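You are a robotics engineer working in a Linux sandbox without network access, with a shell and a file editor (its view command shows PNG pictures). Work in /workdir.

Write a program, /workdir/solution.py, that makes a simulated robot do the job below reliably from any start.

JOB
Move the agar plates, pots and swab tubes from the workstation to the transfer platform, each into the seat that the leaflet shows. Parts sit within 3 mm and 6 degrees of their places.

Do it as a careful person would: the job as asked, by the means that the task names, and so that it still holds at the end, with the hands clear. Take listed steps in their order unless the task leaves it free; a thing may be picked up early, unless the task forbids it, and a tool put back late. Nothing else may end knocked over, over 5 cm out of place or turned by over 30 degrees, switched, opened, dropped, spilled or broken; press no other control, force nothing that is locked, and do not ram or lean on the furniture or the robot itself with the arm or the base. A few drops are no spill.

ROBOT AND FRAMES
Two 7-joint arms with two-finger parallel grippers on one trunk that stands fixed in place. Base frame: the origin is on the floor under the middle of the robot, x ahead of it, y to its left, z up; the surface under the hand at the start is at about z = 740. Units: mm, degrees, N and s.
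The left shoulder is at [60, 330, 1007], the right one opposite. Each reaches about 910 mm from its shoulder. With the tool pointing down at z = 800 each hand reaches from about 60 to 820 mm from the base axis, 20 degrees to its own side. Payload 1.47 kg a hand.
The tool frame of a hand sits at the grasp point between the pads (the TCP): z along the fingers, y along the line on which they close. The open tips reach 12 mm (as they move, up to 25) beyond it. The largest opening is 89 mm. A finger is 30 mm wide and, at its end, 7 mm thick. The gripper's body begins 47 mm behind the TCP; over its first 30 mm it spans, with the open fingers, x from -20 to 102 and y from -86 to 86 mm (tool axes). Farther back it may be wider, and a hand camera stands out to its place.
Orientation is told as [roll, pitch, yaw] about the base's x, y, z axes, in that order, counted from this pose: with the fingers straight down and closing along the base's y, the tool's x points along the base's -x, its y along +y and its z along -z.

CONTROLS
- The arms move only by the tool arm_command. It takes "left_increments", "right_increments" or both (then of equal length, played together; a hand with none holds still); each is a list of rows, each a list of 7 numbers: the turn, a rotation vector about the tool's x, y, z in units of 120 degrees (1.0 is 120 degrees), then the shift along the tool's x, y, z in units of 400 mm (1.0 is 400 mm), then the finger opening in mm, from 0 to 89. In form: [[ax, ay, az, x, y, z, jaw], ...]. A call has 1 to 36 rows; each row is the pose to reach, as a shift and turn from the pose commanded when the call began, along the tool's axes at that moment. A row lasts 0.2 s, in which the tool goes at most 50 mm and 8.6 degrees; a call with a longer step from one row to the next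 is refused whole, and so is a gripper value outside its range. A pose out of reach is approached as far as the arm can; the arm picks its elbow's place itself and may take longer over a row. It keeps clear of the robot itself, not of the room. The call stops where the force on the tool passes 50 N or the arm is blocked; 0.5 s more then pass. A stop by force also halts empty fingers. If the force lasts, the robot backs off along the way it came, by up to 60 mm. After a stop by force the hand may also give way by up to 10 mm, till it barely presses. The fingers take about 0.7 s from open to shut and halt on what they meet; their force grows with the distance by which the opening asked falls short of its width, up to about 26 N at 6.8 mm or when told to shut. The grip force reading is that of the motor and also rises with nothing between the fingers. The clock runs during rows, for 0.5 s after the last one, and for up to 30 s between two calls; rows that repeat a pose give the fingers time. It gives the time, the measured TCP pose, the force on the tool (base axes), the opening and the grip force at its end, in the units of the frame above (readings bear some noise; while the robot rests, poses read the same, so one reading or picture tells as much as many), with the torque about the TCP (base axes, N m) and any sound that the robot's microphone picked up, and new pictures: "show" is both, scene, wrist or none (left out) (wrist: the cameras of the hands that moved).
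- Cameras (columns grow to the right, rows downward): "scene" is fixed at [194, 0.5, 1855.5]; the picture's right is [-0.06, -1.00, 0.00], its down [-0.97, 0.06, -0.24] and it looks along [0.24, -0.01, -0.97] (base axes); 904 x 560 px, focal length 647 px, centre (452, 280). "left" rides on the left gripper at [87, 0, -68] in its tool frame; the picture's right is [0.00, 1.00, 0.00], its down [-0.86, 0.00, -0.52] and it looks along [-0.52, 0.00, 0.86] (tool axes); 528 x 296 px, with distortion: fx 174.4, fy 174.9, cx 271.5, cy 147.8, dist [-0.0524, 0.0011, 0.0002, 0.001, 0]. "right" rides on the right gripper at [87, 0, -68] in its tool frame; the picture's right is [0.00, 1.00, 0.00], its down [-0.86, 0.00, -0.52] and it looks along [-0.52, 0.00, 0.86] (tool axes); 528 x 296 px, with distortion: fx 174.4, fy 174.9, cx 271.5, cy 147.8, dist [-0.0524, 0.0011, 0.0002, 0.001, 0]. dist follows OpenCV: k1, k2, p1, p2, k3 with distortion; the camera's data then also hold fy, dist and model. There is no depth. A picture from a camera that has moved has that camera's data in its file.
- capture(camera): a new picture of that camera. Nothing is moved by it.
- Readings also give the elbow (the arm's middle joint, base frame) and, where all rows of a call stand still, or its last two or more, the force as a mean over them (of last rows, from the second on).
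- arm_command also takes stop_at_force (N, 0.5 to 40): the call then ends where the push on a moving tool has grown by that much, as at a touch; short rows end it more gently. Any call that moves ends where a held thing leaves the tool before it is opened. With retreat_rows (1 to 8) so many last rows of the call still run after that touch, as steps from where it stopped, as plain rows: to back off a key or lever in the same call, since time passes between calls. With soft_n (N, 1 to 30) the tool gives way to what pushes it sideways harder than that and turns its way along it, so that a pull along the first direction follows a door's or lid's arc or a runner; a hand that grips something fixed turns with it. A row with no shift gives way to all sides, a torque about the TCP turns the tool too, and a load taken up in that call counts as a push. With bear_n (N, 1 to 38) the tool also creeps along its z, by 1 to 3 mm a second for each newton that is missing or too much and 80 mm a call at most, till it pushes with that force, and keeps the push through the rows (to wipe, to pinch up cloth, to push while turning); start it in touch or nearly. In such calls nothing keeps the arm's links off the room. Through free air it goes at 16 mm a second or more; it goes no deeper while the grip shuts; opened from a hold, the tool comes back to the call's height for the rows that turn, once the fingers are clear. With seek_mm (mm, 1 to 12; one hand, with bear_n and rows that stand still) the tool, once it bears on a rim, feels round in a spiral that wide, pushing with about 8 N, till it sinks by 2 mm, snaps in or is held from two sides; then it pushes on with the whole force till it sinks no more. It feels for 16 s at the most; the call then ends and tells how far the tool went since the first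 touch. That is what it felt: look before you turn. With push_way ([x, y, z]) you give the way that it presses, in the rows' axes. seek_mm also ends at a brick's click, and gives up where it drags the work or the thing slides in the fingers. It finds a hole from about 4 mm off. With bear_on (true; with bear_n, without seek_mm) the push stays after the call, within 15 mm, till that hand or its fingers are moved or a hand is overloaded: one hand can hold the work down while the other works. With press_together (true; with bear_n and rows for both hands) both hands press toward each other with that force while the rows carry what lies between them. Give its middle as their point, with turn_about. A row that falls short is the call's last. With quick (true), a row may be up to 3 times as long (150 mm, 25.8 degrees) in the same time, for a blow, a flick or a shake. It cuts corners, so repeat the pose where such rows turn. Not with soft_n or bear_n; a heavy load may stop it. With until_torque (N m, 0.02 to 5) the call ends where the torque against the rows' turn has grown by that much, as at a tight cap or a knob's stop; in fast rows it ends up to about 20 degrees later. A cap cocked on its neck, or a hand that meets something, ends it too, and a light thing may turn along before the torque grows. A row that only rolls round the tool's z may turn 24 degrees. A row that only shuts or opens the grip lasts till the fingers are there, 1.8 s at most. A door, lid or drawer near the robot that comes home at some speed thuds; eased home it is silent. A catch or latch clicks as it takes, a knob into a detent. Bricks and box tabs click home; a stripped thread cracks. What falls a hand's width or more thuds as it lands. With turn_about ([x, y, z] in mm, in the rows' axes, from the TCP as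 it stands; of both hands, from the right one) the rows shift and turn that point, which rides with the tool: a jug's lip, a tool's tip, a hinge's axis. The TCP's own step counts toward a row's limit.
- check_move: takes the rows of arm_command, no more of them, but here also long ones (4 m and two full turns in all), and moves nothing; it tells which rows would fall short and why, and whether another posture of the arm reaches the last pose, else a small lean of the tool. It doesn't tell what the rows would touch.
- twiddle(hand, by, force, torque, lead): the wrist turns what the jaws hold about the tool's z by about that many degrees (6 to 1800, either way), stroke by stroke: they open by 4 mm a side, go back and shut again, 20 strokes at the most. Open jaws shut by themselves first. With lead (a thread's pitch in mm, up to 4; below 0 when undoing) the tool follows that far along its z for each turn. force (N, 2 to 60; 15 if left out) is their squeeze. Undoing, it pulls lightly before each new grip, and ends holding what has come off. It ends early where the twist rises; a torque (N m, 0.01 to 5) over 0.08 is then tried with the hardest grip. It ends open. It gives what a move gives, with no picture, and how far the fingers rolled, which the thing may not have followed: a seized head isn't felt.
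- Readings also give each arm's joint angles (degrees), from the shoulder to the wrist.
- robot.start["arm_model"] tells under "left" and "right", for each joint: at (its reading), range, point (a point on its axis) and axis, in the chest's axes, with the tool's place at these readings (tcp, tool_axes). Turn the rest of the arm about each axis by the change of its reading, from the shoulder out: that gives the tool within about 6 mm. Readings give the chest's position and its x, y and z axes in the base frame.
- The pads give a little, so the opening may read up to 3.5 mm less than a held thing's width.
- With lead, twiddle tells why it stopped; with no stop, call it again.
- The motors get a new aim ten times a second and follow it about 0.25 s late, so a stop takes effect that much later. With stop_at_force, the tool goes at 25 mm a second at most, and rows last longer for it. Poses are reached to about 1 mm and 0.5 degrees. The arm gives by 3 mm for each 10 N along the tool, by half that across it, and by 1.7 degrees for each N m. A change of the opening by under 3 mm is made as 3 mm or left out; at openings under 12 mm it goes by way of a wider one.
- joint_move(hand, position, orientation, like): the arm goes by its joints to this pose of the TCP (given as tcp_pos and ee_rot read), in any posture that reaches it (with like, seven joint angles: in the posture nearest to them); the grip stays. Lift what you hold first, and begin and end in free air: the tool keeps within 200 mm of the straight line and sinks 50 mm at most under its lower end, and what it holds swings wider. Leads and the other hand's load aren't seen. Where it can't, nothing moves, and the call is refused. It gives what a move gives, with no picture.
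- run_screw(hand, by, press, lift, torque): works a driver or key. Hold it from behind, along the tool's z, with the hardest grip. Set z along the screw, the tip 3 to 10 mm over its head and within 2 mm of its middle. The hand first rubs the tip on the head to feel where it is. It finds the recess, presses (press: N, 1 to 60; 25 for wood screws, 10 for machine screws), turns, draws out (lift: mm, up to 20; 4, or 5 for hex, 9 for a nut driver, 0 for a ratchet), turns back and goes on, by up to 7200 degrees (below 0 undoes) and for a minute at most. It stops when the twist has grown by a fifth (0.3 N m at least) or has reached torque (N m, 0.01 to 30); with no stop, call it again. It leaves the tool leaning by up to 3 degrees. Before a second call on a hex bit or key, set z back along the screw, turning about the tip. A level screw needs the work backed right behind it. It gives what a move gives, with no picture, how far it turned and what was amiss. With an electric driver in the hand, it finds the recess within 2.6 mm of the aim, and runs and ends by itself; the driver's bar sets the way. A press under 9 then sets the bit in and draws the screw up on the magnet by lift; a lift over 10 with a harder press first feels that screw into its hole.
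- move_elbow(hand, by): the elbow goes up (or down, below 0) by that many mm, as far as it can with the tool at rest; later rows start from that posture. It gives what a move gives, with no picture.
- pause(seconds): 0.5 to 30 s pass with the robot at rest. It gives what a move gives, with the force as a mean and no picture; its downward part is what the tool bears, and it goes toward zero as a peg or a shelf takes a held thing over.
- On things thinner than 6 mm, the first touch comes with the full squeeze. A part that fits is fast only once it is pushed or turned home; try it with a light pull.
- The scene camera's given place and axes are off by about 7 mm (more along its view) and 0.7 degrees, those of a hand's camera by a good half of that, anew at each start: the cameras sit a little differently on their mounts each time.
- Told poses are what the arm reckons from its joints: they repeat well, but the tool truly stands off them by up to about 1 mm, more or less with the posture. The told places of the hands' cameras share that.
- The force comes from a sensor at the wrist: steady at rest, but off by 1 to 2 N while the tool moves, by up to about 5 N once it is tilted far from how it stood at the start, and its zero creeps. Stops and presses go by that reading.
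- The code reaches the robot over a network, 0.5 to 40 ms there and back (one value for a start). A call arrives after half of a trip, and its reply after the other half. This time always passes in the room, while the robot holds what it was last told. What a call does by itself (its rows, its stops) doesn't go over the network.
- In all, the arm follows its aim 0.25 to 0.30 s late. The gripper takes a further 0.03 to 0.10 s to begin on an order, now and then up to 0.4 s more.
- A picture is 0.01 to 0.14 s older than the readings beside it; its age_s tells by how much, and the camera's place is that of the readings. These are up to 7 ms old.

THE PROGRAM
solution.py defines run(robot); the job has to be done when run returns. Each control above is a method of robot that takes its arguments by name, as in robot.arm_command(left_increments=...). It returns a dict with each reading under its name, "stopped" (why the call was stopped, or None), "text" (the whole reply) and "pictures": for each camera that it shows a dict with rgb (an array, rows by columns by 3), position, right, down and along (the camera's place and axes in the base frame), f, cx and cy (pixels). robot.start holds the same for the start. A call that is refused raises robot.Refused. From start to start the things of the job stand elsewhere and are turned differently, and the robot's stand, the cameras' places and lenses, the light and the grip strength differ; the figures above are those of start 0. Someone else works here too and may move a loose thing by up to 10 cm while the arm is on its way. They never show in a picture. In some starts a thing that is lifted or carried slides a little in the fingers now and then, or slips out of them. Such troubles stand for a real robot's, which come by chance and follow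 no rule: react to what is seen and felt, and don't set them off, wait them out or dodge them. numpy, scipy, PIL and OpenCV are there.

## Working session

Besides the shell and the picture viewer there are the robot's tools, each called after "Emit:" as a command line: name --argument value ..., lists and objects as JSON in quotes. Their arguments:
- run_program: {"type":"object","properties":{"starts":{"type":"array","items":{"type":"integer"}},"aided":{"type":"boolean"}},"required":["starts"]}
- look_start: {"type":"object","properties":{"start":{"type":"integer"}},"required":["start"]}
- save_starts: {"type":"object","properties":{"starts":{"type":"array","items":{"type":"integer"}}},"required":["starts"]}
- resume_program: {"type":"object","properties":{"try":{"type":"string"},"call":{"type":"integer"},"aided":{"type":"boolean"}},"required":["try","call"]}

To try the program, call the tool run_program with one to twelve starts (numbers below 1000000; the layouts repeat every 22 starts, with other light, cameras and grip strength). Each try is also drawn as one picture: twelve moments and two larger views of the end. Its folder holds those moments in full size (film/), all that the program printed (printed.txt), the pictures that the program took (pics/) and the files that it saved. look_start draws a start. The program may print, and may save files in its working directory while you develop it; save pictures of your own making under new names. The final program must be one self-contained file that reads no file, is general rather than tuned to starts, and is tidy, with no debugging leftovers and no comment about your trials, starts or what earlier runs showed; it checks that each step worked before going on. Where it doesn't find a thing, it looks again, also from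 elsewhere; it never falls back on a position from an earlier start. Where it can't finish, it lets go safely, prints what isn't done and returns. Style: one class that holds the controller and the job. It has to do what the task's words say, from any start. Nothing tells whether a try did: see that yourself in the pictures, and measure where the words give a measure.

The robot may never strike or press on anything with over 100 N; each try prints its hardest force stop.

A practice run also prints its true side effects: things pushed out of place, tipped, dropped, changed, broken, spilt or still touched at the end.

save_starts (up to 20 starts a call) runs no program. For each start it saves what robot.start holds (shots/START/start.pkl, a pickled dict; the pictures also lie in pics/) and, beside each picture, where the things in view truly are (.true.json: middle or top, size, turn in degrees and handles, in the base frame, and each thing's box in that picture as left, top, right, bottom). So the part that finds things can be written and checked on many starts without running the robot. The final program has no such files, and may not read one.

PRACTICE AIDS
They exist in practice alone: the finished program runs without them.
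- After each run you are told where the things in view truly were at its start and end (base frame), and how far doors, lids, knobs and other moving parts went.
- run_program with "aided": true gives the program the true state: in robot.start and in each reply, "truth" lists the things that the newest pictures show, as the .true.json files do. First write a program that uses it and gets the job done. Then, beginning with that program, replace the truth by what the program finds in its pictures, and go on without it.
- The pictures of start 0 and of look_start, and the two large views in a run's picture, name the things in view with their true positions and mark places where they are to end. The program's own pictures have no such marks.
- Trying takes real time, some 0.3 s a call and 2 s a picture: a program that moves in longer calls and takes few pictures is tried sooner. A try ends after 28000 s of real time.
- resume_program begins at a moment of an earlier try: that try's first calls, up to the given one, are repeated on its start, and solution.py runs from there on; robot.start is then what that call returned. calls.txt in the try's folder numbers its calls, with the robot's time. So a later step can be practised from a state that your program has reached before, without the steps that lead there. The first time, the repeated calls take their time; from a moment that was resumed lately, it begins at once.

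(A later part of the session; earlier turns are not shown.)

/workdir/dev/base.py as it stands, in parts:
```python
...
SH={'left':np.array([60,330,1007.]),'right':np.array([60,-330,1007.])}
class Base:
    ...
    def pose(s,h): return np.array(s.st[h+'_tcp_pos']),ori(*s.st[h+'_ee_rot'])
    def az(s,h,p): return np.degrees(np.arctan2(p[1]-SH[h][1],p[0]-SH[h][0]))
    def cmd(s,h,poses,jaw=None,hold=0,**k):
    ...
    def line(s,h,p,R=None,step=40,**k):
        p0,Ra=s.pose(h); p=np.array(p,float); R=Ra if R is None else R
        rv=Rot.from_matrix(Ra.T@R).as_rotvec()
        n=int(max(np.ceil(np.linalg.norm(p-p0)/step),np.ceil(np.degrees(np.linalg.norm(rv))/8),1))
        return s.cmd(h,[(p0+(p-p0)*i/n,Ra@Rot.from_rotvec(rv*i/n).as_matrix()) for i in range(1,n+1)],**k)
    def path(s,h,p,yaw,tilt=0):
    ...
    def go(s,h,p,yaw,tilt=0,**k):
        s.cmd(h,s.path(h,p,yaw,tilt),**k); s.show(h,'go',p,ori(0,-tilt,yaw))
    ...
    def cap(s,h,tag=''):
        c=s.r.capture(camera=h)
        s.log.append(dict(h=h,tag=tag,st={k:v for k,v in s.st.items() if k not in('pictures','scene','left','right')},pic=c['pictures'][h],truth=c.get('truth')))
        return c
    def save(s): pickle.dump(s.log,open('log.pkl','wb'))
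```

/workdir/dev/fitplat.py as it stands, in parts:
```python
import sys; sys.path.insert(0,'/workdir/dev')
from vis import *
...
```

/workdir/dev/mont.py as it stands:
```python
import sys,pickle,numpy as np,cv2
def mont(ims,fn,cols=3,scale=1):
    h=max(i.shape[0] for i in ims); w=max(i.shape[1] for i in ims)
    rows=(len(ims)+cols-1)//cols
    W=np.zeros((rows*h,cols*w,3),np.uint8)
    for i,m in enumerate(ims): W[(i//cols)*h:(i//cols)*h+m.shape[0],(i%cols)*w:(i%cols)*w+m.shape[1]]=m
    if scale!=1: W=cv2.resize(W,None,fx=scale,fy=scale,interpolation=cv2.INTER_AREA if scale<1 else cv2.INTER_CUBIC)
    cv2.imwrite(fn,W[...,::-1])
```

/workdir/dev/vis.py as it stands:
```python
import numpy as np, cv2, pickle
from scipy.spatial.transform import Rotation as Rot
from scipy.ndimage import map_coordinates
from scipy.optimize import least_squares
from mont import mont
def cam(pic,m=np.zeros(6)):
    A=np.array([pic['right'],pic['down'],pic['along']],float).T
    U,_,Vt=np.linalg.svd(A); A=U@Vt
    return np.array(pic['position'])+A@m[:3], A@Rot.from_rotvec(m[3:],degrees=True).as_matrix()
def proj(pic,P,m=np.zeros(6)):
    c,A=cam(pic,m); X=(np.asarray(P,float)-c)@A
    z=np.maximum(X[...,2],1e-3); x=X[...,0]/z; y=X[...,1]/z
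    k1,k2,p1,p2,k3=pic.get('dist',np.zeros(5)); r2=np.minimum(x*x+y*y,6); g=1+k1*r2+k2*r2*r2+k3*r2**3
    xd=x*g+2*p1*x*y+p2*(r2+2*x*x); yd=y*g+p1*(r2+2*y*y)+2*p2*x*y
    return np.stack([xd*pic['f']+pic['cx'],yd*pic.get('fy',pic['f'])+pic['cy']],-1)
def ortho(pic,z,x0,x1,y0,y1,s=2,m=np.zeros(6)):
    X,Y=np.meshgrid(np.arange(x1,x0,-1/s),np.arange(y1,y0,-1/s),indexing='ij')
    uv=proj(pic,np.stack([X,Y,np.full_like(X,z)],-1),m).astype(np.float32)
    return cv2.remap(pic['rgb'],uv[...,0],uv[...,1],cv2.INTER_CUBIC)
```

View /workdir/v/a.png

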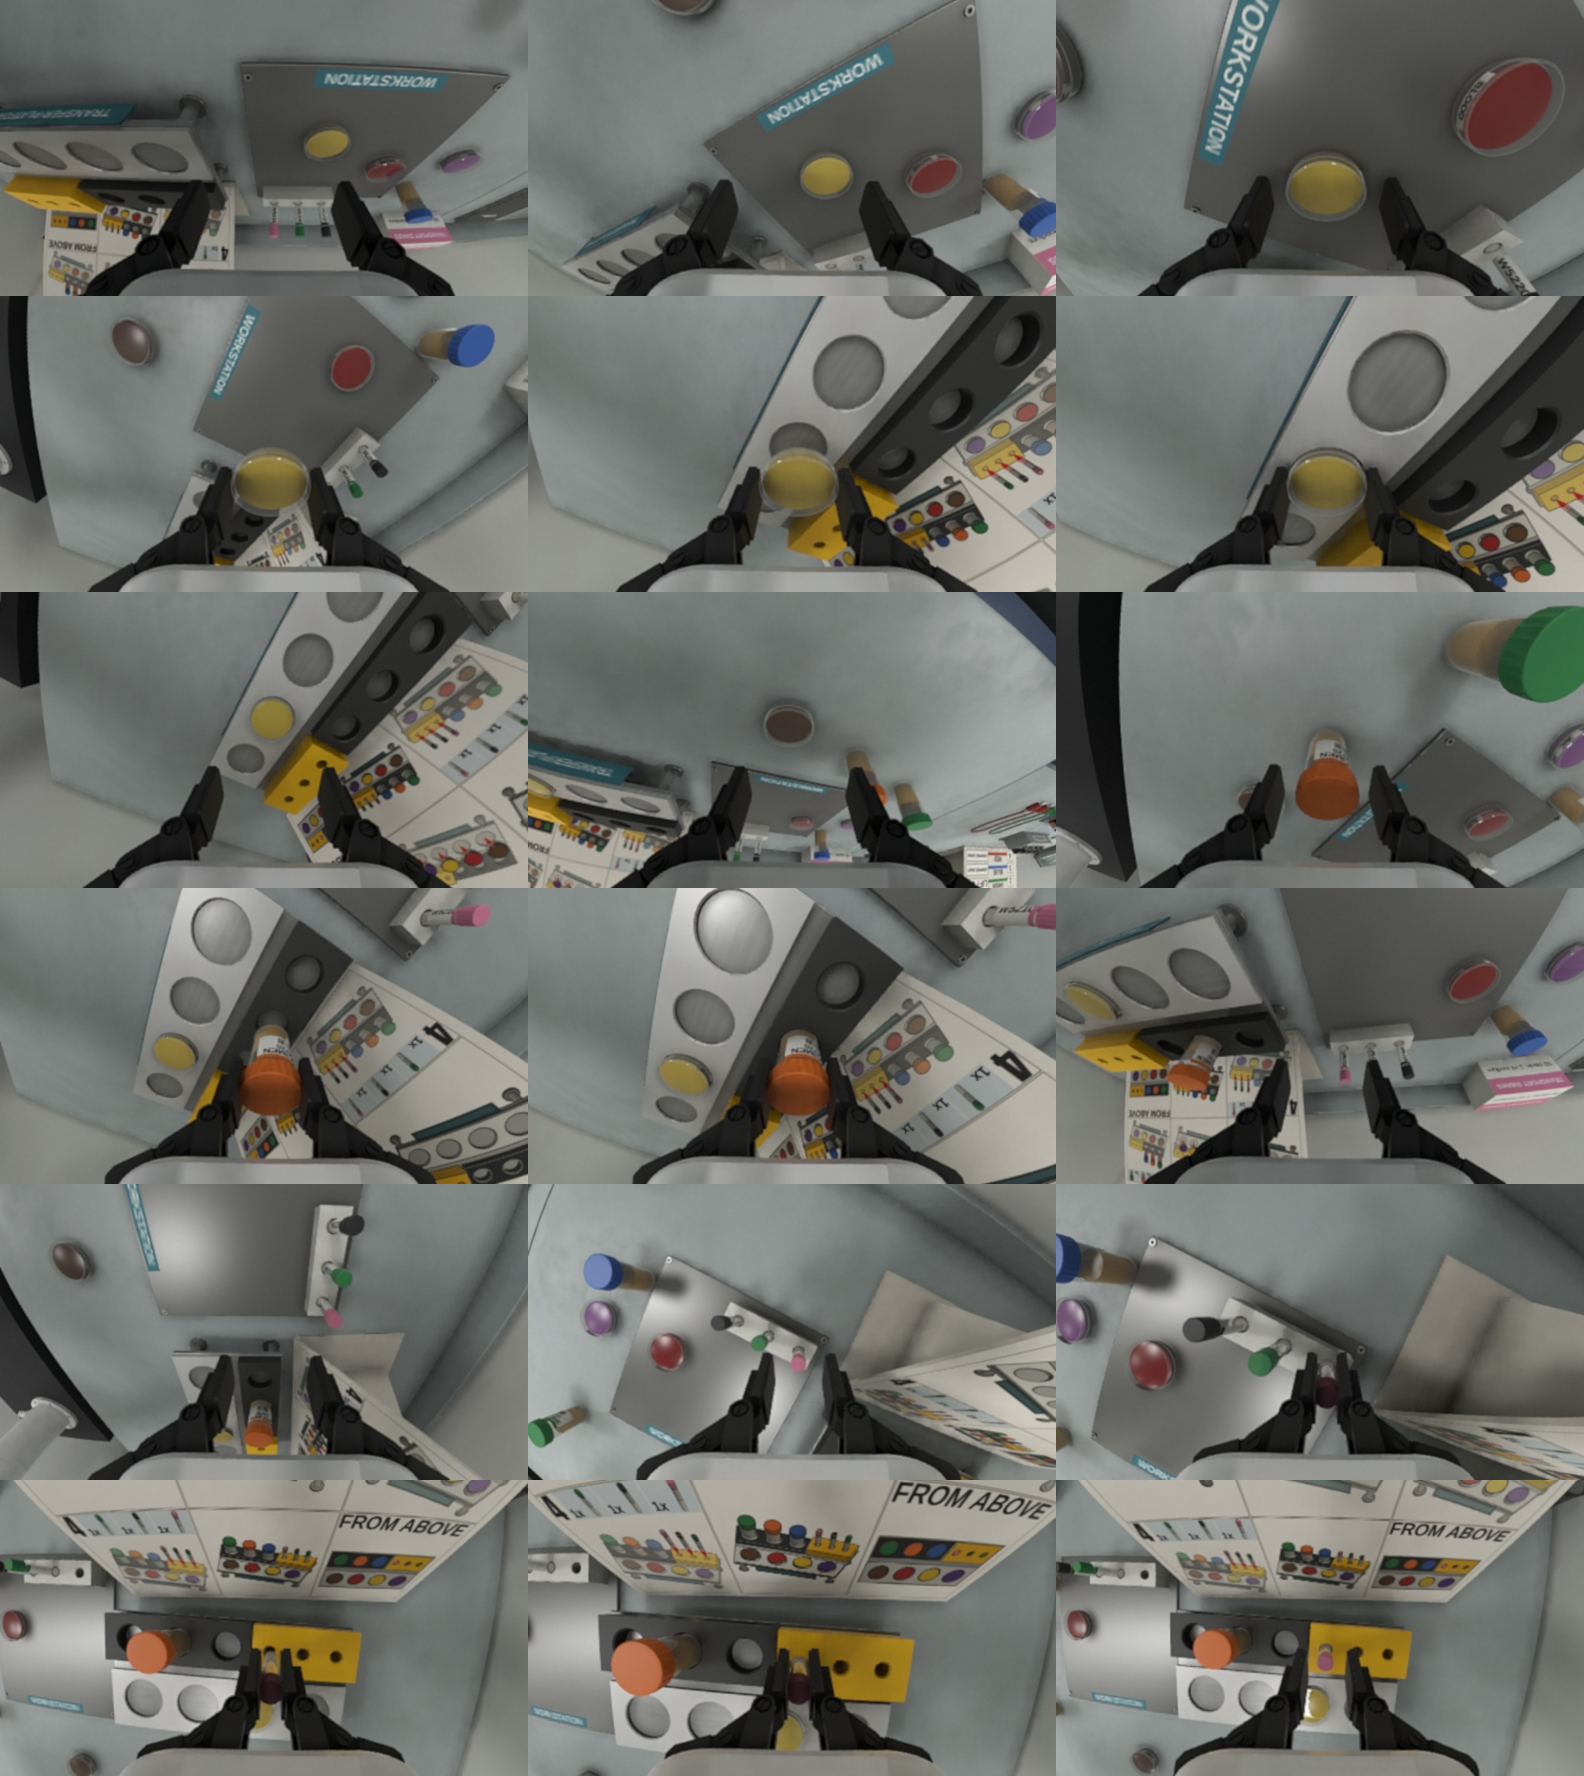

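```bash
cd /workdir; cat > solution.py <<'EOF'
import sys; sys.path.insert(0,'/workdir/dev')
from base import *
def run(robot):
    b=Base(robot); h='left'; b.show=lambda *a:None
    T={}
    def upd(tag,name=None):
        c=b.cap(h,tag)
        for t in c['truth']:
            o=T.get(t['name'])
            if o and t['name']!=name and np.linalg.norm(np.subtract(o['centre'],t['centre']))>2.5: print('MOVED',tag,t['name'],o['centre'],t['centre'],t['tilt'],b.st['clock'])
            T[t['name']]=t
        if name:
            p,R=b.pose(h); t=T[name]
            return f"{tag}:{np.round(R.T@(np.array(t['centre'])-p)).astype(int).tolist()}t{t['tilt']}w{b.st[h+'_width']:.0f}"
    b.go('right',[330,-400,1050],-90,0)
    b.go(h,[450,150,1050],60,0); upd('s')
    for name in list(T):
        t=T[name]; c=np.array(t['centre'])
        if name=='leaflet' or t['tilt']>1 or np.hypot(*(c-SH[h])[:2])>(700 if 'tube' not in name else 770) or (c[1]<T['pink-capped swab tube']['centre'][1]+20 and 'tube' not in name) or name.startswith('pink'): continue
        w=t['size'][0]; dz={57:20,42:36,15:38}[int(w)]
        def score(y):
            e=np.array([-np.sin(np.radians(y)),np.cos(np.radians(y))]); f=np.array([e[1],-e[0]])
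            pts=[c[:2]+e*45,c[:2]-e*45,c[:2]+e*70,c[:2]-e*70,c[:2]-f*87]
            return min(np.linalg.norm(np.array(o['centre'][:2])-q) for n,o in T.items() if n!=name for q in pts)
        a=b.az(h,c); yaw=max([a+k for k in range(40,320,20)],key=score); tl=0
        if 'tube' in name: yaw,tl=a+180,-22
        elif score(yaw)<55: continue
        b.go(h,[c[0],c[1],930],yaw,tl,jaw=w+22); upd('over '+name); c=np.array(T[name]['centre'])
        b.line(h,c+[0,0,dz+45],hold=2); upd('pre '+name); c=np.array(T[name]['centre'])
        b.line(h,c+[0,0,dz+45],hold=2); b.line(h,c+[0,0,dz],step=5,stop_at_force=6); upd('open '+name)
        b.cmd(h,[b.pose(h)],jaw=0,hold=1); o=[upd('grip',name)]
        b.line(h,[c[0],c[1],930]); o.append(upd('lift',name))
        b.go(h,[450,c[1]-50,930],yaw,tl); o.append(upd('carry',name))
        b.go(h,[c[0],c[1],930],yaw,tl); o.append(upd('back',name))
        b.line(h,c+[0,0,dz+(55 if 'tube' in name else 25)],hold=2); o.append(upd('low',name))
        if b.st[h+'_width']>5: b.line(h,c+[0,0,dz-3],step=4,stop_at_force=5)
        b.cmd(h,[b.pose(h)],jaw=w+20,hold=1); b.line(h,[c[0],c[1],930]); upd('end',name)
        print(name[:3],name[-4:],' '.join(o),'end',(np.array(T[name]['centre'])-c).astype(int).tolist(),T[name]['tilt'])
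    b.save()
EOF
```

```text
(no output)
```

Emit:
run_program --starts '[3,5,7,13,16,21]' --aided true

```text
start 3: the program ran to its end; ended at 75 s after 66 calls; force stops 0; side effects: none; picture: runs/007_start3/film.png
truly, at the start (base frame, mm): brown agar plate middle [686.0, -11.0, 754.0], turned -174.0 degrees; red agar plate middle [750.0, 116.0, 754.0], turned 87.0 degrees; yellow agar plate middle [568.0, 197.0, 753.0], turned 12.0 degrees; purple agar plate middle [592.0, 27.0, 754.0], turned 2.0 degrees; green-capped pot middle [653.0, 102.0, 781.0], turned 7.0 degrees; orange-capped pot middle [712.0, 288.0, 775.0], turned -178.0 degrees; blue-capped pot middle [656.0, -101.0, 775.0], turned 168.0 degrees; pink-capped swab tube middle [779.0, -45.0, 788.0], turned -90.0 degrees; black-capped swab tube middle [779.0, 45.0, 788.0], turned -90.0 degrees; green-capped swab tube middle [779.0, 0.0, 788.0], turned -90.0 degrees
truly, at the end (base frame, mm): brown agar plate middle [686.0, -11.0, 754.0], turned -174.0 degrees; red agar plate middle [750.0, 116.0, 754.0], turned 87.0 degrees; yellow agar plate middle [568.0, 197.0, 753.0], turned 12.0 degrees; purple agar plate middle [592.0, 27.0, 754.0], turned 2.0 degrees; green-capped pot middle [653.0, 101.0, 781.0], turned 7.0 degrees; orange-capped pot middle [713.0, 288.0, 775.0], turned -178.0 degrees; blue-capped pot middle [656.0, -101.0, 775.0], turned 168.0 degrees; pink-capped swab tube middle [779.0, -45.0, 788.0], turned -90.0 degrees; black-capped swab tube middle [779.0, 45.0, 788.0], turned -90.0 degrees; green-capped swab tube middle [779.0, 0.0, 788.0], turned -90.0 degrees; box of swabs middle [969.0, 330.0, 780.0], turned -88.0 degrees; notebook middle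 [899.0, 610.0, 746.0], turned -96.0 degrees
pur late grip:[0, 0, 20]t0w56 lift:[0, 0, 19]t0w56 carry:[0, 0, 20]t0w56 back:[-1, 1, 20]t0w56 low:[0, 0, 20]t0w56 end [0, 0, 0] 0
gre  pot grip:[-1, -1, 35]t0w41 lift:[-1, -1, 36]t0w41 carry:[-1, 0, 36]t0w41 back:[-1, 0, 37]t0w41 low:[0, 0, 36]t0w41 end [0, -1, 0] 0
ora  pot grip:[0, 0, 36]t0w41 lift:[0, 0, 36]t0w41 carry:[0, 0, 36]t0w41 back:[0, 0, 37]t0w41 low:[-1, 0, 36]t0w41 end [1, 0, 0] 0

start 5: the program ran to its end; ended at 136 s after 129 calls; force stops 0; side effects: none; picture: runs/007_start5/film.png
truly, at the start (base frame, mm): brown agar plate middle [511.0, 2.0, 754.0], turned -61.0 degrees; red agar plate middle [543.0, 192.0, 754.0], turned 170.0 degrees; yellow agar plate middle [532.0, 314.0, 748.0], turned 64.0 degrees; purple agar plate middle [644.0, 146.0, 754.0], turned -25.0 degrees; green-capped pot middle [648.0, 308.0, 775.0], turned 133.0 degrees; orange-capped pot middle [864.0, 134.0, 775.0], turned 18.0 degrees; blue-capped pot middle [675.0, 57.0, 781.0], turned 174.0 degrees; pink-capped swab tube middle [729.0, 5.0, 788.0], turned -90.0 degrees; black-capped swab tube middle [729.0, 95.0, 788.0], turned -90.0 degrees; green-capped swab tube middle [729.0, 50.0, 788.0], turned -90.0 degrees
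truly, at the end (base frame, mm): red agar plate middle [543.0, 191.0, 754.0], turned 171.0 degrees; yellow agar plate middle [531.0, 314.0, 748.0], turned 65.0 degrees; purple agar plate middle [645.0, 146.0, 754.0], turned -25.0 degrees; green-capped pot middle [645.0, 308.0, 775.0], turned 132.0 degrees; orange-capped pot middle [864.0, 134.0, 775.0], turned 18.0 degrees; blue-capped pot middle [675.0, 57.0, 781.0], turned 174.0 degrees; pink-capped swab tube middle [729.0, 5.0, 788.0], turned -90.0 degrees; black-capped swab tube middle [729.0, 95.0, 788.0], turned -90.0 degrees; green-capped swab tube middle [729.0, 50.0, 788.0], turned -90.0 degrees; leaflet middle [875.0, -190.0, 873.0], turned -93.0 degrees; box of swabs middle [919.0, 380.0, 780.0], turned -88.0 degrees
red late grip:[1, 0, 20]t0w57 lift:[1, 0, 21]t0w57 carry:[1, 0, 20]t0w57 back:[0, 0, 20]t0w57 low:[0, 0, 20]t0w57 end [0, -1, 0] 0
yel late grip:[0, 0, 20]t0w56 lift:[0, 0, 19]t0w56 carry:[0, 1, 20]t0w56 back:[0, 0, 19]t0w56 low:[1, 0, 25]t0w56 end [-1, 0, 0] 0
pur late grip:[1, 0, 19]t1w57 lift:[0, 0, 19]t0w57 carry:[1, 0, 19]t1w57 back:[0, 0, 20]t1w57 low:[1, 1, 19]t1w57 end [1, 0, 0] 0
gre  pot grip:[1, -1, 35]t0w41 lift:[0, 0, 35]t0w41 carry:[0, 0, 36]t0w41 back:[0, 0, 35]t0w41 low:[-2, 0, 61]t0w11 end [-3, 0, 0] 0
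bla tube grip:[-14, 0, 35]t0w15 lift:[-14, -1, 36]t0w15 carry:[-14, 0, 35]t0w15 back:[-14, 0, 36]t0w15 low:[-15, 0, 35]t0w15 end [0, 0, 0] 0
gre tube grip:[-15, 0, 35]t0w15 lift:[-15, 0, 35]t0w15 carry:[-14, 0, 35]t0w15 back:[-14, 0, 35]t0w15 low:[-15, 1, 35]t0w15 end [0, 0, 0] 0

start 7: the program ran to its end; ended at 111 s after 108 calls; force stops 0; side effects: none; picture: runs/007_start7/film.png
truly, at the start (base frame, mm): brown agar plate middle [618.0, 65.0, 754.0], turned -94.0 degrees; red agar plate middle [883.0, 203.0, 748.0], turned 146.0 degrees; yellow agar plate middle [583.0, 162.0, 754.0], turned -61.0 degrees; purple agar plate middle [333.0, 232.0, 748.0], turned -51.0 degrees; green-capped pot middle [500.0, 347.0, 775.0], turned -144.0 degrees; orange-capped pot middle [647.0, 248.0, 781.0], turned 171.0 degrees; blue-capped pot middle [669.0, 149.0, 781.0], turned -21.0 degrees; pink-capped swab tube middle [729.0, 55.0, 788.0], turned -90.0 degrees; black-capped swab tube middle [729.0, 145.0, 788.0], turned -90.0 degrees; green-capped swab tube middle [729.0, 100.0, 788.0], turned -90.0 degrees
truly, at the end (base frame, mm): brown agar plate middle [618.0, 65.0, 754.0], turned -94.0 degrees; red agar plate middle [883.0, 203.0, 748.0], turned 146.0 degrees; yellow agar plate middle [583.0, 162.0, 754.0], turned -61.0 degrees; purple agar plate middle [333.0, 232.0, 748.0], turned -58.0 degrees; green-capped pot middle [500.0, 346.0, 775.0], turned -142.0 degrees; orange-capped pot middle [647.0, 248.0, 781.0], turned 171.0 degrees; blue-capped pot middle [669.0, 149.0, 781.0], turned -21.0 degrees; pink-capped swab tube middle [729.0, 55.0, 788.0], turned -90.0 degrees; black-capped swab tube middle [730.0, 145.0, 788.0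], turned -90.0 degrees; green-capped swab tube middle [729.0, 100.0, 788.0], turned -90.0 degrees; leaflet middle [862.0, -206.0, 873.0], turned -85.0 degrees; box of swabs middle [919.0, 430.0, 780.0], turned -88.0 degrees
pur late grip:[0, 0, 21]t0w57 lift:[-1, -1, 21]t0w57 carry:[0, 0, 20]t0w57 back:[0, 0, 21]t1w56 low:[-1, 0, 21]t1w56 end [0, 0, 0] 0
gre  pot grip:[0, 0, 37]t0w41 lift:[1, 0, 37]t0w41 carry:[0, 0, 37]t0w41 back:[0, 0, 38]t0w41 low:[0, 0, 38]t0w41 end [0, -1, 0] 0
ora  pot grip:[0, 0, 36]t0w41 lift:[0, 1, 36]t0w41 carry:[0, 0, 35]t0w41 back:[1, 0, 36]t1w41 low:[0, 0, 36]t1w41 end [0, 0, 0] 0
bla tube grip:[-14, 0, 35]t0w15 lift:[-14, 1, 35]t0w15 carry:[-14, 0, 35]t0w15 back:[-14, 0, 35]t0w15 low:[-14, 0, 35]t0w15 end [1, 0, 0] 0
gre tube grip:[-14, 0, 34]t0w15 lift:[-14, 0, 34]t0w15 carry:[-14, 0, 34]t1w15 back:[-14, 0, 34]t1w15 low:[-14, 0, 35]t1w15 end [0, 0, 0] 0

start 13: the program ran to its end; ended at 137 s after 129 calls; force stops 0; side effects: none; picture: runs/007_start13/film.png
truly, at the start (base frame, mm): brown agar plate middle [331.0, 244.0, 748.0], turned 46.0 degrees; red agar plate middle [602.0, 107.0, 754.0], turned -99.0 degrees; yellow agar plate middle [382.0, -29.0, 748.0], turned -169.0 degrees; purple agar plate middle [881.0, 173.0, 748.0], turned 39.0 degrees; green-capped pot middle [593.0, 373.0, 775.0], turned 10.0 degrees; orange-capped pot middle [833.0, 66.0, 775.0], turned -171.0 degrees; blue-capped pot middle [581.0, 257.0, 781.0], turned 36.0 degrees; pink-capped swab tube middle [729.0, 55.0, 788.0], turned -90.0 degrees; black-capped swab tube middle [729.0, 145.0, 788.0], turned -90.0 degrees; green-capped swab tube middle [729.0, 100.0, 788.0], turned -90.0 degrees
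truly, at the end (base frame, mm): brown agar plate middle [331.0, 244.0, 748.0], turned 49.0 degrees; red agar plate middle [603.0, 108.0, 754.0], turned -99.0 degrees; purple agar plate middle [881.0, 173.0, 748.0], turned 39.0 degrees; green-capped pot middle [592.0, 375.0, 775.0], turned 10.0 degrees; orange-capped pot middle [833.0, 66.0, 775.0], turned -171.0 degrees; blue-capped pot middle [581.0, 256.0, 781.0], turned 37.0 degrees; pink-capped swab tube middle [729.0, 55.0, 788.0], turned -90.0 degrees; black-capped swab tube middle [730.0, 145.0, 788.0], turned -90.0 degrees; green-capped swab tube middle [730.0, 100.0, 788.0], turned -90.0 degrees; leaflet middle [860.0, -217.0, 873.0], turned -87.0 degrees; box of swabs middle [919.0, 430.0, 780.0], turned -88.0 degrees
bro late grip:[1, 0, 20]t0w57 lift:[0, 1, 21]t0w57 carry:[0, 1, 20]t0w57 back:[1, 0, 21]t0w57 low:[0, 1, 20]t0w57 end [0, 0, 0] 0
red late grip:[-1, 0, 21]t0w56 lift:[-1, 1, 20]t0w56 carry:[-1, 1, 20]t1w56 back:[0, 0, 20]t1w56 low:[-1, 1, 21]t1w56 end [1, 1, 0] 0
gre  pot grip:[1, -1, 35]t0w41 lift:[1, 0, 35]t0w41 carry:[1, -1, 36]t0w41 back:[1, 0, 36]t0w41 low:[1, 0, 36]t0w41 end [-1, 2, 0] 0
blu  pot grip:[0, 0, 36]t0w41 lift:[0, 0, 36]t0w41 carry:[0, 0, 36]t1w41 back:[0, 1, 36]t1w41 low:[1, 0, 35]t1w41 end [0, -1, 0] 0
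bla tube grip:[-14, 0, 34]t0w15 lift:[-14, 0, 35]t0w15 carry:[-15, -1, 36]t0w15 back:[-14, -1, 35]t1w15 low:[-15, -1, 35]t0w15 end [1, 0, 0] 0
gre tube grip:[-14, -1, 34]t0w15 lift:[-14, -1, 35]t0w15 carry:[-15, -1, 35]t0w15 back:[-14, 0, 35]t0w15 low:[-14, 0, 35]t0w15 end [1, 0, 0] 0

start 16: the program ran to its end; ended at 161 s after 150 calls; force stops 0; side effects: none; picture: runs/007_start16/film.png
truly, at the start (base frame, mm): brown agar plate middle [546.0, 100.0, 754.0], turned 102.0 degrees; red agar plate middle [537.0, 220.0, 754.0], turned -87.0 degrees; yellow agar plate middle [326.0, 89.0, 748.0], turned -16.0 degrees; purple agar plate middle [638.0, 207.0, 754.0], turned 71.0 degrees; green-capped pot middle [644.0, 97.0, 781.0], turned 76.0 degrees; orange-capped pot middle [699.0, -24.0, 775.0], turned -168.0 degrees; blue-capped pot middle [646.0, 353.0, 775.0], turned 73.0 degrees; pink-capped swab tube middle [729.0, 55.0, 788.0], turned -90.0 degrees; black-capped swab tube middle [729.0, 145.0, 788.0], turned -90.0 degrees; green-capped swab tube middle [729.0, 100.0, 788.0], turned -90.0 degrees
truly, at the end (base frame, mm): brown agar plate middle [548.0, 100.0, 754.0], turned 102.0 degrees; red agar plate middle [538.0, 220.0, 754.0], turned -87.0 degrees; yellow agar plate middle [325.0, 88.0, 748.0], turned -15.0 degrees; purple agar plate middle [637.0, 207.0, 754.0], turned 70.0 degrees; green-capped pot middle [644.0, 97.0, 781.0], turned 76.0 degrees; orange-capped pot middle [699.0, -24.0, 775.0], turned -168.0 degrees; blue-capped pot middle [700.0, 351.0, 775.0], turned 77.0 degrees; pink-capped swab tube middle [729.0, 55.0, 788.0], turned -90.0 degrees; black-capped swab tube middle [730.0, 145.0, 788.0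], turned -90.0 degrees; green-capped swab tube middle [729.0, 99.0, 788.0], turned -90.0 degrees; leaflet middle [865.0, -196.0, 873.0], turned -94.0 degrees; box of swabs middle [919.0, 430.0, 780.0], turned -88.0 degrees
bro late grip:[-1, 0, 20]t0w57 lift:[-1, 0, 20]t0w57 carry:[-1, 0, 20]t0w57 back:[-1, 0, 20]t0w57 low:[-1, 0, 21]t0w57 end [2, 0, 0] 0
red late grip:[0, 0, 20]t0w57 lift:[0, 0, 21]t0w57 carry:[0, 0, 20]t0w57 back:[0, 0, 21]t0w57 low:[0, 0, 21]t0w57 end [1, 0, 0] 0
yel late grip:[0, 0, 20]t1w57 lift:[0, 0, 20]t1w57 carry:[0, 0, 19]t0w57 back:[0, 0, 20]t0w57 low:[1, 0, 20]t0w57 end [-1, -1, 0] 0
pur late grip:[0, 0, 20]t0w56 lift:[0, 0, 20]t0w56 carry:[1, 0, 19]t0w56 back:[0, 0, 20]t0w56 low:[0, 0, 20]t0w56 end [-1, 0, 0] 0
MOVED pre blue-capped pot blue-capped pot [646.0, 353.0, 775.0] [699.0, 351.0, 775.0] 0 96.2
blu  pot grip:[0, 0, 37]t0w41 lift:[0, 0, 37]t0w41 carry:[0, 0, 36]t0w41 back:[0, 0, 36]t0w41 low:[0, 0, 36]t0w41 end [1, 0, 0] 0
bla tube grip:[-13, -1, 35]t1w15 lift:[-13, 0, 34]t0w15 carry:[-14, 0, 35]t0w15 back:[-14, 0, 35]t0w15 low:[-14, 0, 35]t0w15 end [1, 0, 0] 0
gre tube grip:[-14, 0, 36]t0w15 lift:[-14, -1, 36]t0w15 carry:[-14, 0, 35]t0w15 back:[-14, -1, 35]t0w15 low:[-14, 0, 35]t0w15 end [0, -1, 0] 0

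start 21: the program ran to its end; ended at 123 s after 108 calls; force stops 0; side effects: none; picture: runs/007_start21/film.png
truly, at the start (base frame, mm): brown agar plate middle [665.0, 187.0, 754.0], turned -149.0 degrees; red agar plate middle [661.0, 100.0, 754.0], turned -81.0 degrees; yellow agar plate middle [490.0, 262.0, 751.0], turned 12.0 degrees; purple agar plate middle [652.0, 11.0, 754.0], turned -159.0 degrees; green-capped pot middle [452.0, 62.0, 775.0], turned 108.0 degrees; orange-capped pot middle [910.0, 97.0, 775.0], turned -46.0 degrees; blue-capped pot middle [734.0, 301.0, 775.0], turned 141.0 degrees; pink-capped swab tube middle [729.0, 5.0, 788.0], turned -90.0 degrees; black-capped swab tube middle [729.0, 95.0, 788.0], turned -90.0 degrees; green-capped swab tube middle [729.0, 50.0, 788.0], turned -90.0 degrees
truly, at the end (base frame, mm): brown agar plate middle [666.0, 187.0, 754.0], turned -148.0 degrees; red agar plate middle [661.0, 100.0, 754.0], turned -81.0 degrees; yellow agar plate middle [490.0, 262.0, 751.0], turned 12.0 degrees; purple agar plate middle [652.0, 11.0, 754.0], turned -159.0 degrees; green-capped pot middle [453.0, 62.0, 775.0], turned 108.0 degrees; orange-capped pot middle [910.0, 97.0, 775.0], turned -46.0 degrees; blue-capped pot middle [735.0, 302.0, 775.0], turned 139.0 degrees; pink-capped swab tube middle [729.0, 5.0, 788.0], turned -90.0 degrees; black-capped swab tube middle [729.0, 95.0, 788.0], turned -89.0 degrees; green-capped swab tube middle [730.0, 50.0, 788.0], turned -90.0 degrees; leaflet middle [880.0, -198.0, 873.0], turned -89.0 degrees; box of swabs middle [919.0, 380.0, 780.0], turned -88.0 degrees
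bro late grip:[0, 1, 20]t0w57 lift:[0, 1, 20]t0w57 carry:[-1, 1, 20]t0w57 back:[0, 0, 20]t0w57 low:[0, 1, 20]t0w57 end [1, 0, 0] 0
gre  pot grip:[0, 0, 36]t0w41 lift:[-1, 0, 35]t0w41 carry:[-1, 0, 35]t0w41 back:[-1, 0, 36]t0w41 low:[-1, 0, 36]t0w41 end [1, 0, 0] 0
blu  pot grip:[1, 0, 35]t0w41 lift:[1, 1, 35]t0w41 carry:[1, 0, 35]t1w41 back:[1, 0, 35]t0w41 low:[2, 0, 37]t0w41 end [1, 1, 0] 0
bla tube grip:[-14, 0, 34]t0w15 lift:[-13, 0, 35]t0w15 carry:[-14, 0, 34]t0w15 back:[-14, -1, 35]t0w15 low:[-14, 0, 35]t0w15 end [0, 0, 0] 0
gre tube grip:[-14, 0, 35]t0w15 lift:[-14, 0, 36]t0w15 carry:[-14, 0, 36]t1w15 back:[-14, 0, 36]t1w15 low:[-14, -1, 36]t1w15 end [1, 0, 0] 0
```

```bash
cd /workdir; cat > dev/colstat.py <<'EOF'
import sys; sys.path.insert(0,'/workdir/dev')
from vis import *
import json,glob
import matplotlib; matplotlib.use('Agg'); import matplotlib.pyplot as plt
fig,ax=plt.subplots(1,2,figsize=(16,8))
tabs=[]
for s in range(24):
    st=pickle.load(open(f'shots/{s}/start.pkl','rb'))
    for h in('left','right'):
        pic=st['pictures'][h]; T=json.load(open(f'shots/{s}/pics/000_{h}.true.json'))['things']
        X,Y=np.meshgrid(np.arange(300,480,10),np.arange(-300,300,10))
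        uv=proj(pic,np.stack([X,Y,0*X+740],-1)).reshape(-1,2); uv=uv[(uv[:,0]>0)&(uv[:,0]<527)&(uv[:,1]>0)&(uv[:,1]<170)].astype(int)
        tab=np.median(pic['rgb'][uv[:,1],uv[:,0]],0); tabs.append(tab)
        g=tab/np.array([.94,1.02,1.04])
        im=cv2.GaussianBlur(pic['rgb'].astype(np.float32),(0,0),.8)/g
        for t in T:
            if t['tilt']>20 or 'leaf' in t['name']: continue
            c=np.array(t['centre']); c[2]+={57:0,42:33,15:33}[int(t['size'][0])]
            b=t['box']; u=proj(pic,c); u=u+np.array([(b[0]+b[2])/2,(b[1]+b[3])/2])-proj(pic,t['centre']); u=np.round(u).astype(int)
            if not(0<u[0]<527 and 0<u[1]<(172 if abs(abs(u[0]-272)-110)<70 else 260)): continue
            r,gg,bb=im[u[1],u[0]]; a=(2*r-gg-bb)/2; b=(gg-bb)*.866; m=max(r,gg,bb)
            col=t['name'].split()[0].split('-')[0]; col={'yellow':'gold'}.get(col,col); mk={57:'o',42:'s',15:'^'}[int(t['size'][0])]
            hue=np.degrees(np.arctan2(b,a)); ax[0].plot(hue,np.hypot(a,b)/m,mk,color=col); ax[1].plot(hue,m,mk,color=col)
tabs=np.array(tabs); print(tabs.mean(1).round(),(tabs/tabs.mean(1)[:,None]).mean(0),(tabs/tabs.mean(1)[:,None]).std(0))
for a in ax: a.grid(); a.set_xticks(range(-180,181,20))
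plt.tight_layout(); plt.savefig('v/a.png',dpi=90)
EOF
python3 dev/colstat.py; python3 -c "
import sys; sys.path.insert(0,'dev')
from mont import *
L=[l for l in pickle.load(open('runs/006_start0/log.pkl','rb')) if l['h']=='right']
def c(i,x,y): return cv2.resize(L[i]['pic']['rgb'][y:y+130,x:x+130],None,fx=3,fy=3,interpolation=cv2.INTER_CUBIC)
mont([c(4,205,125),c(4,390,40),c(12,200,70),c(14,205,115),c(22,240,90),c(14,395,0),c(17,350,0),c(21,80,130)],'v/b.png',4)
"
```

```text
Traceback (most recent call last):
  File "/workdir/dev/colstat.py", line 4, in <module>
    import matplotlib; matplotlib.use('Agg'); import matplotlib.pyplot as plt
    ^^^^^^^^^^^^^^^^^
ModuleNotFoundError: No module named 'matplotlib'
```

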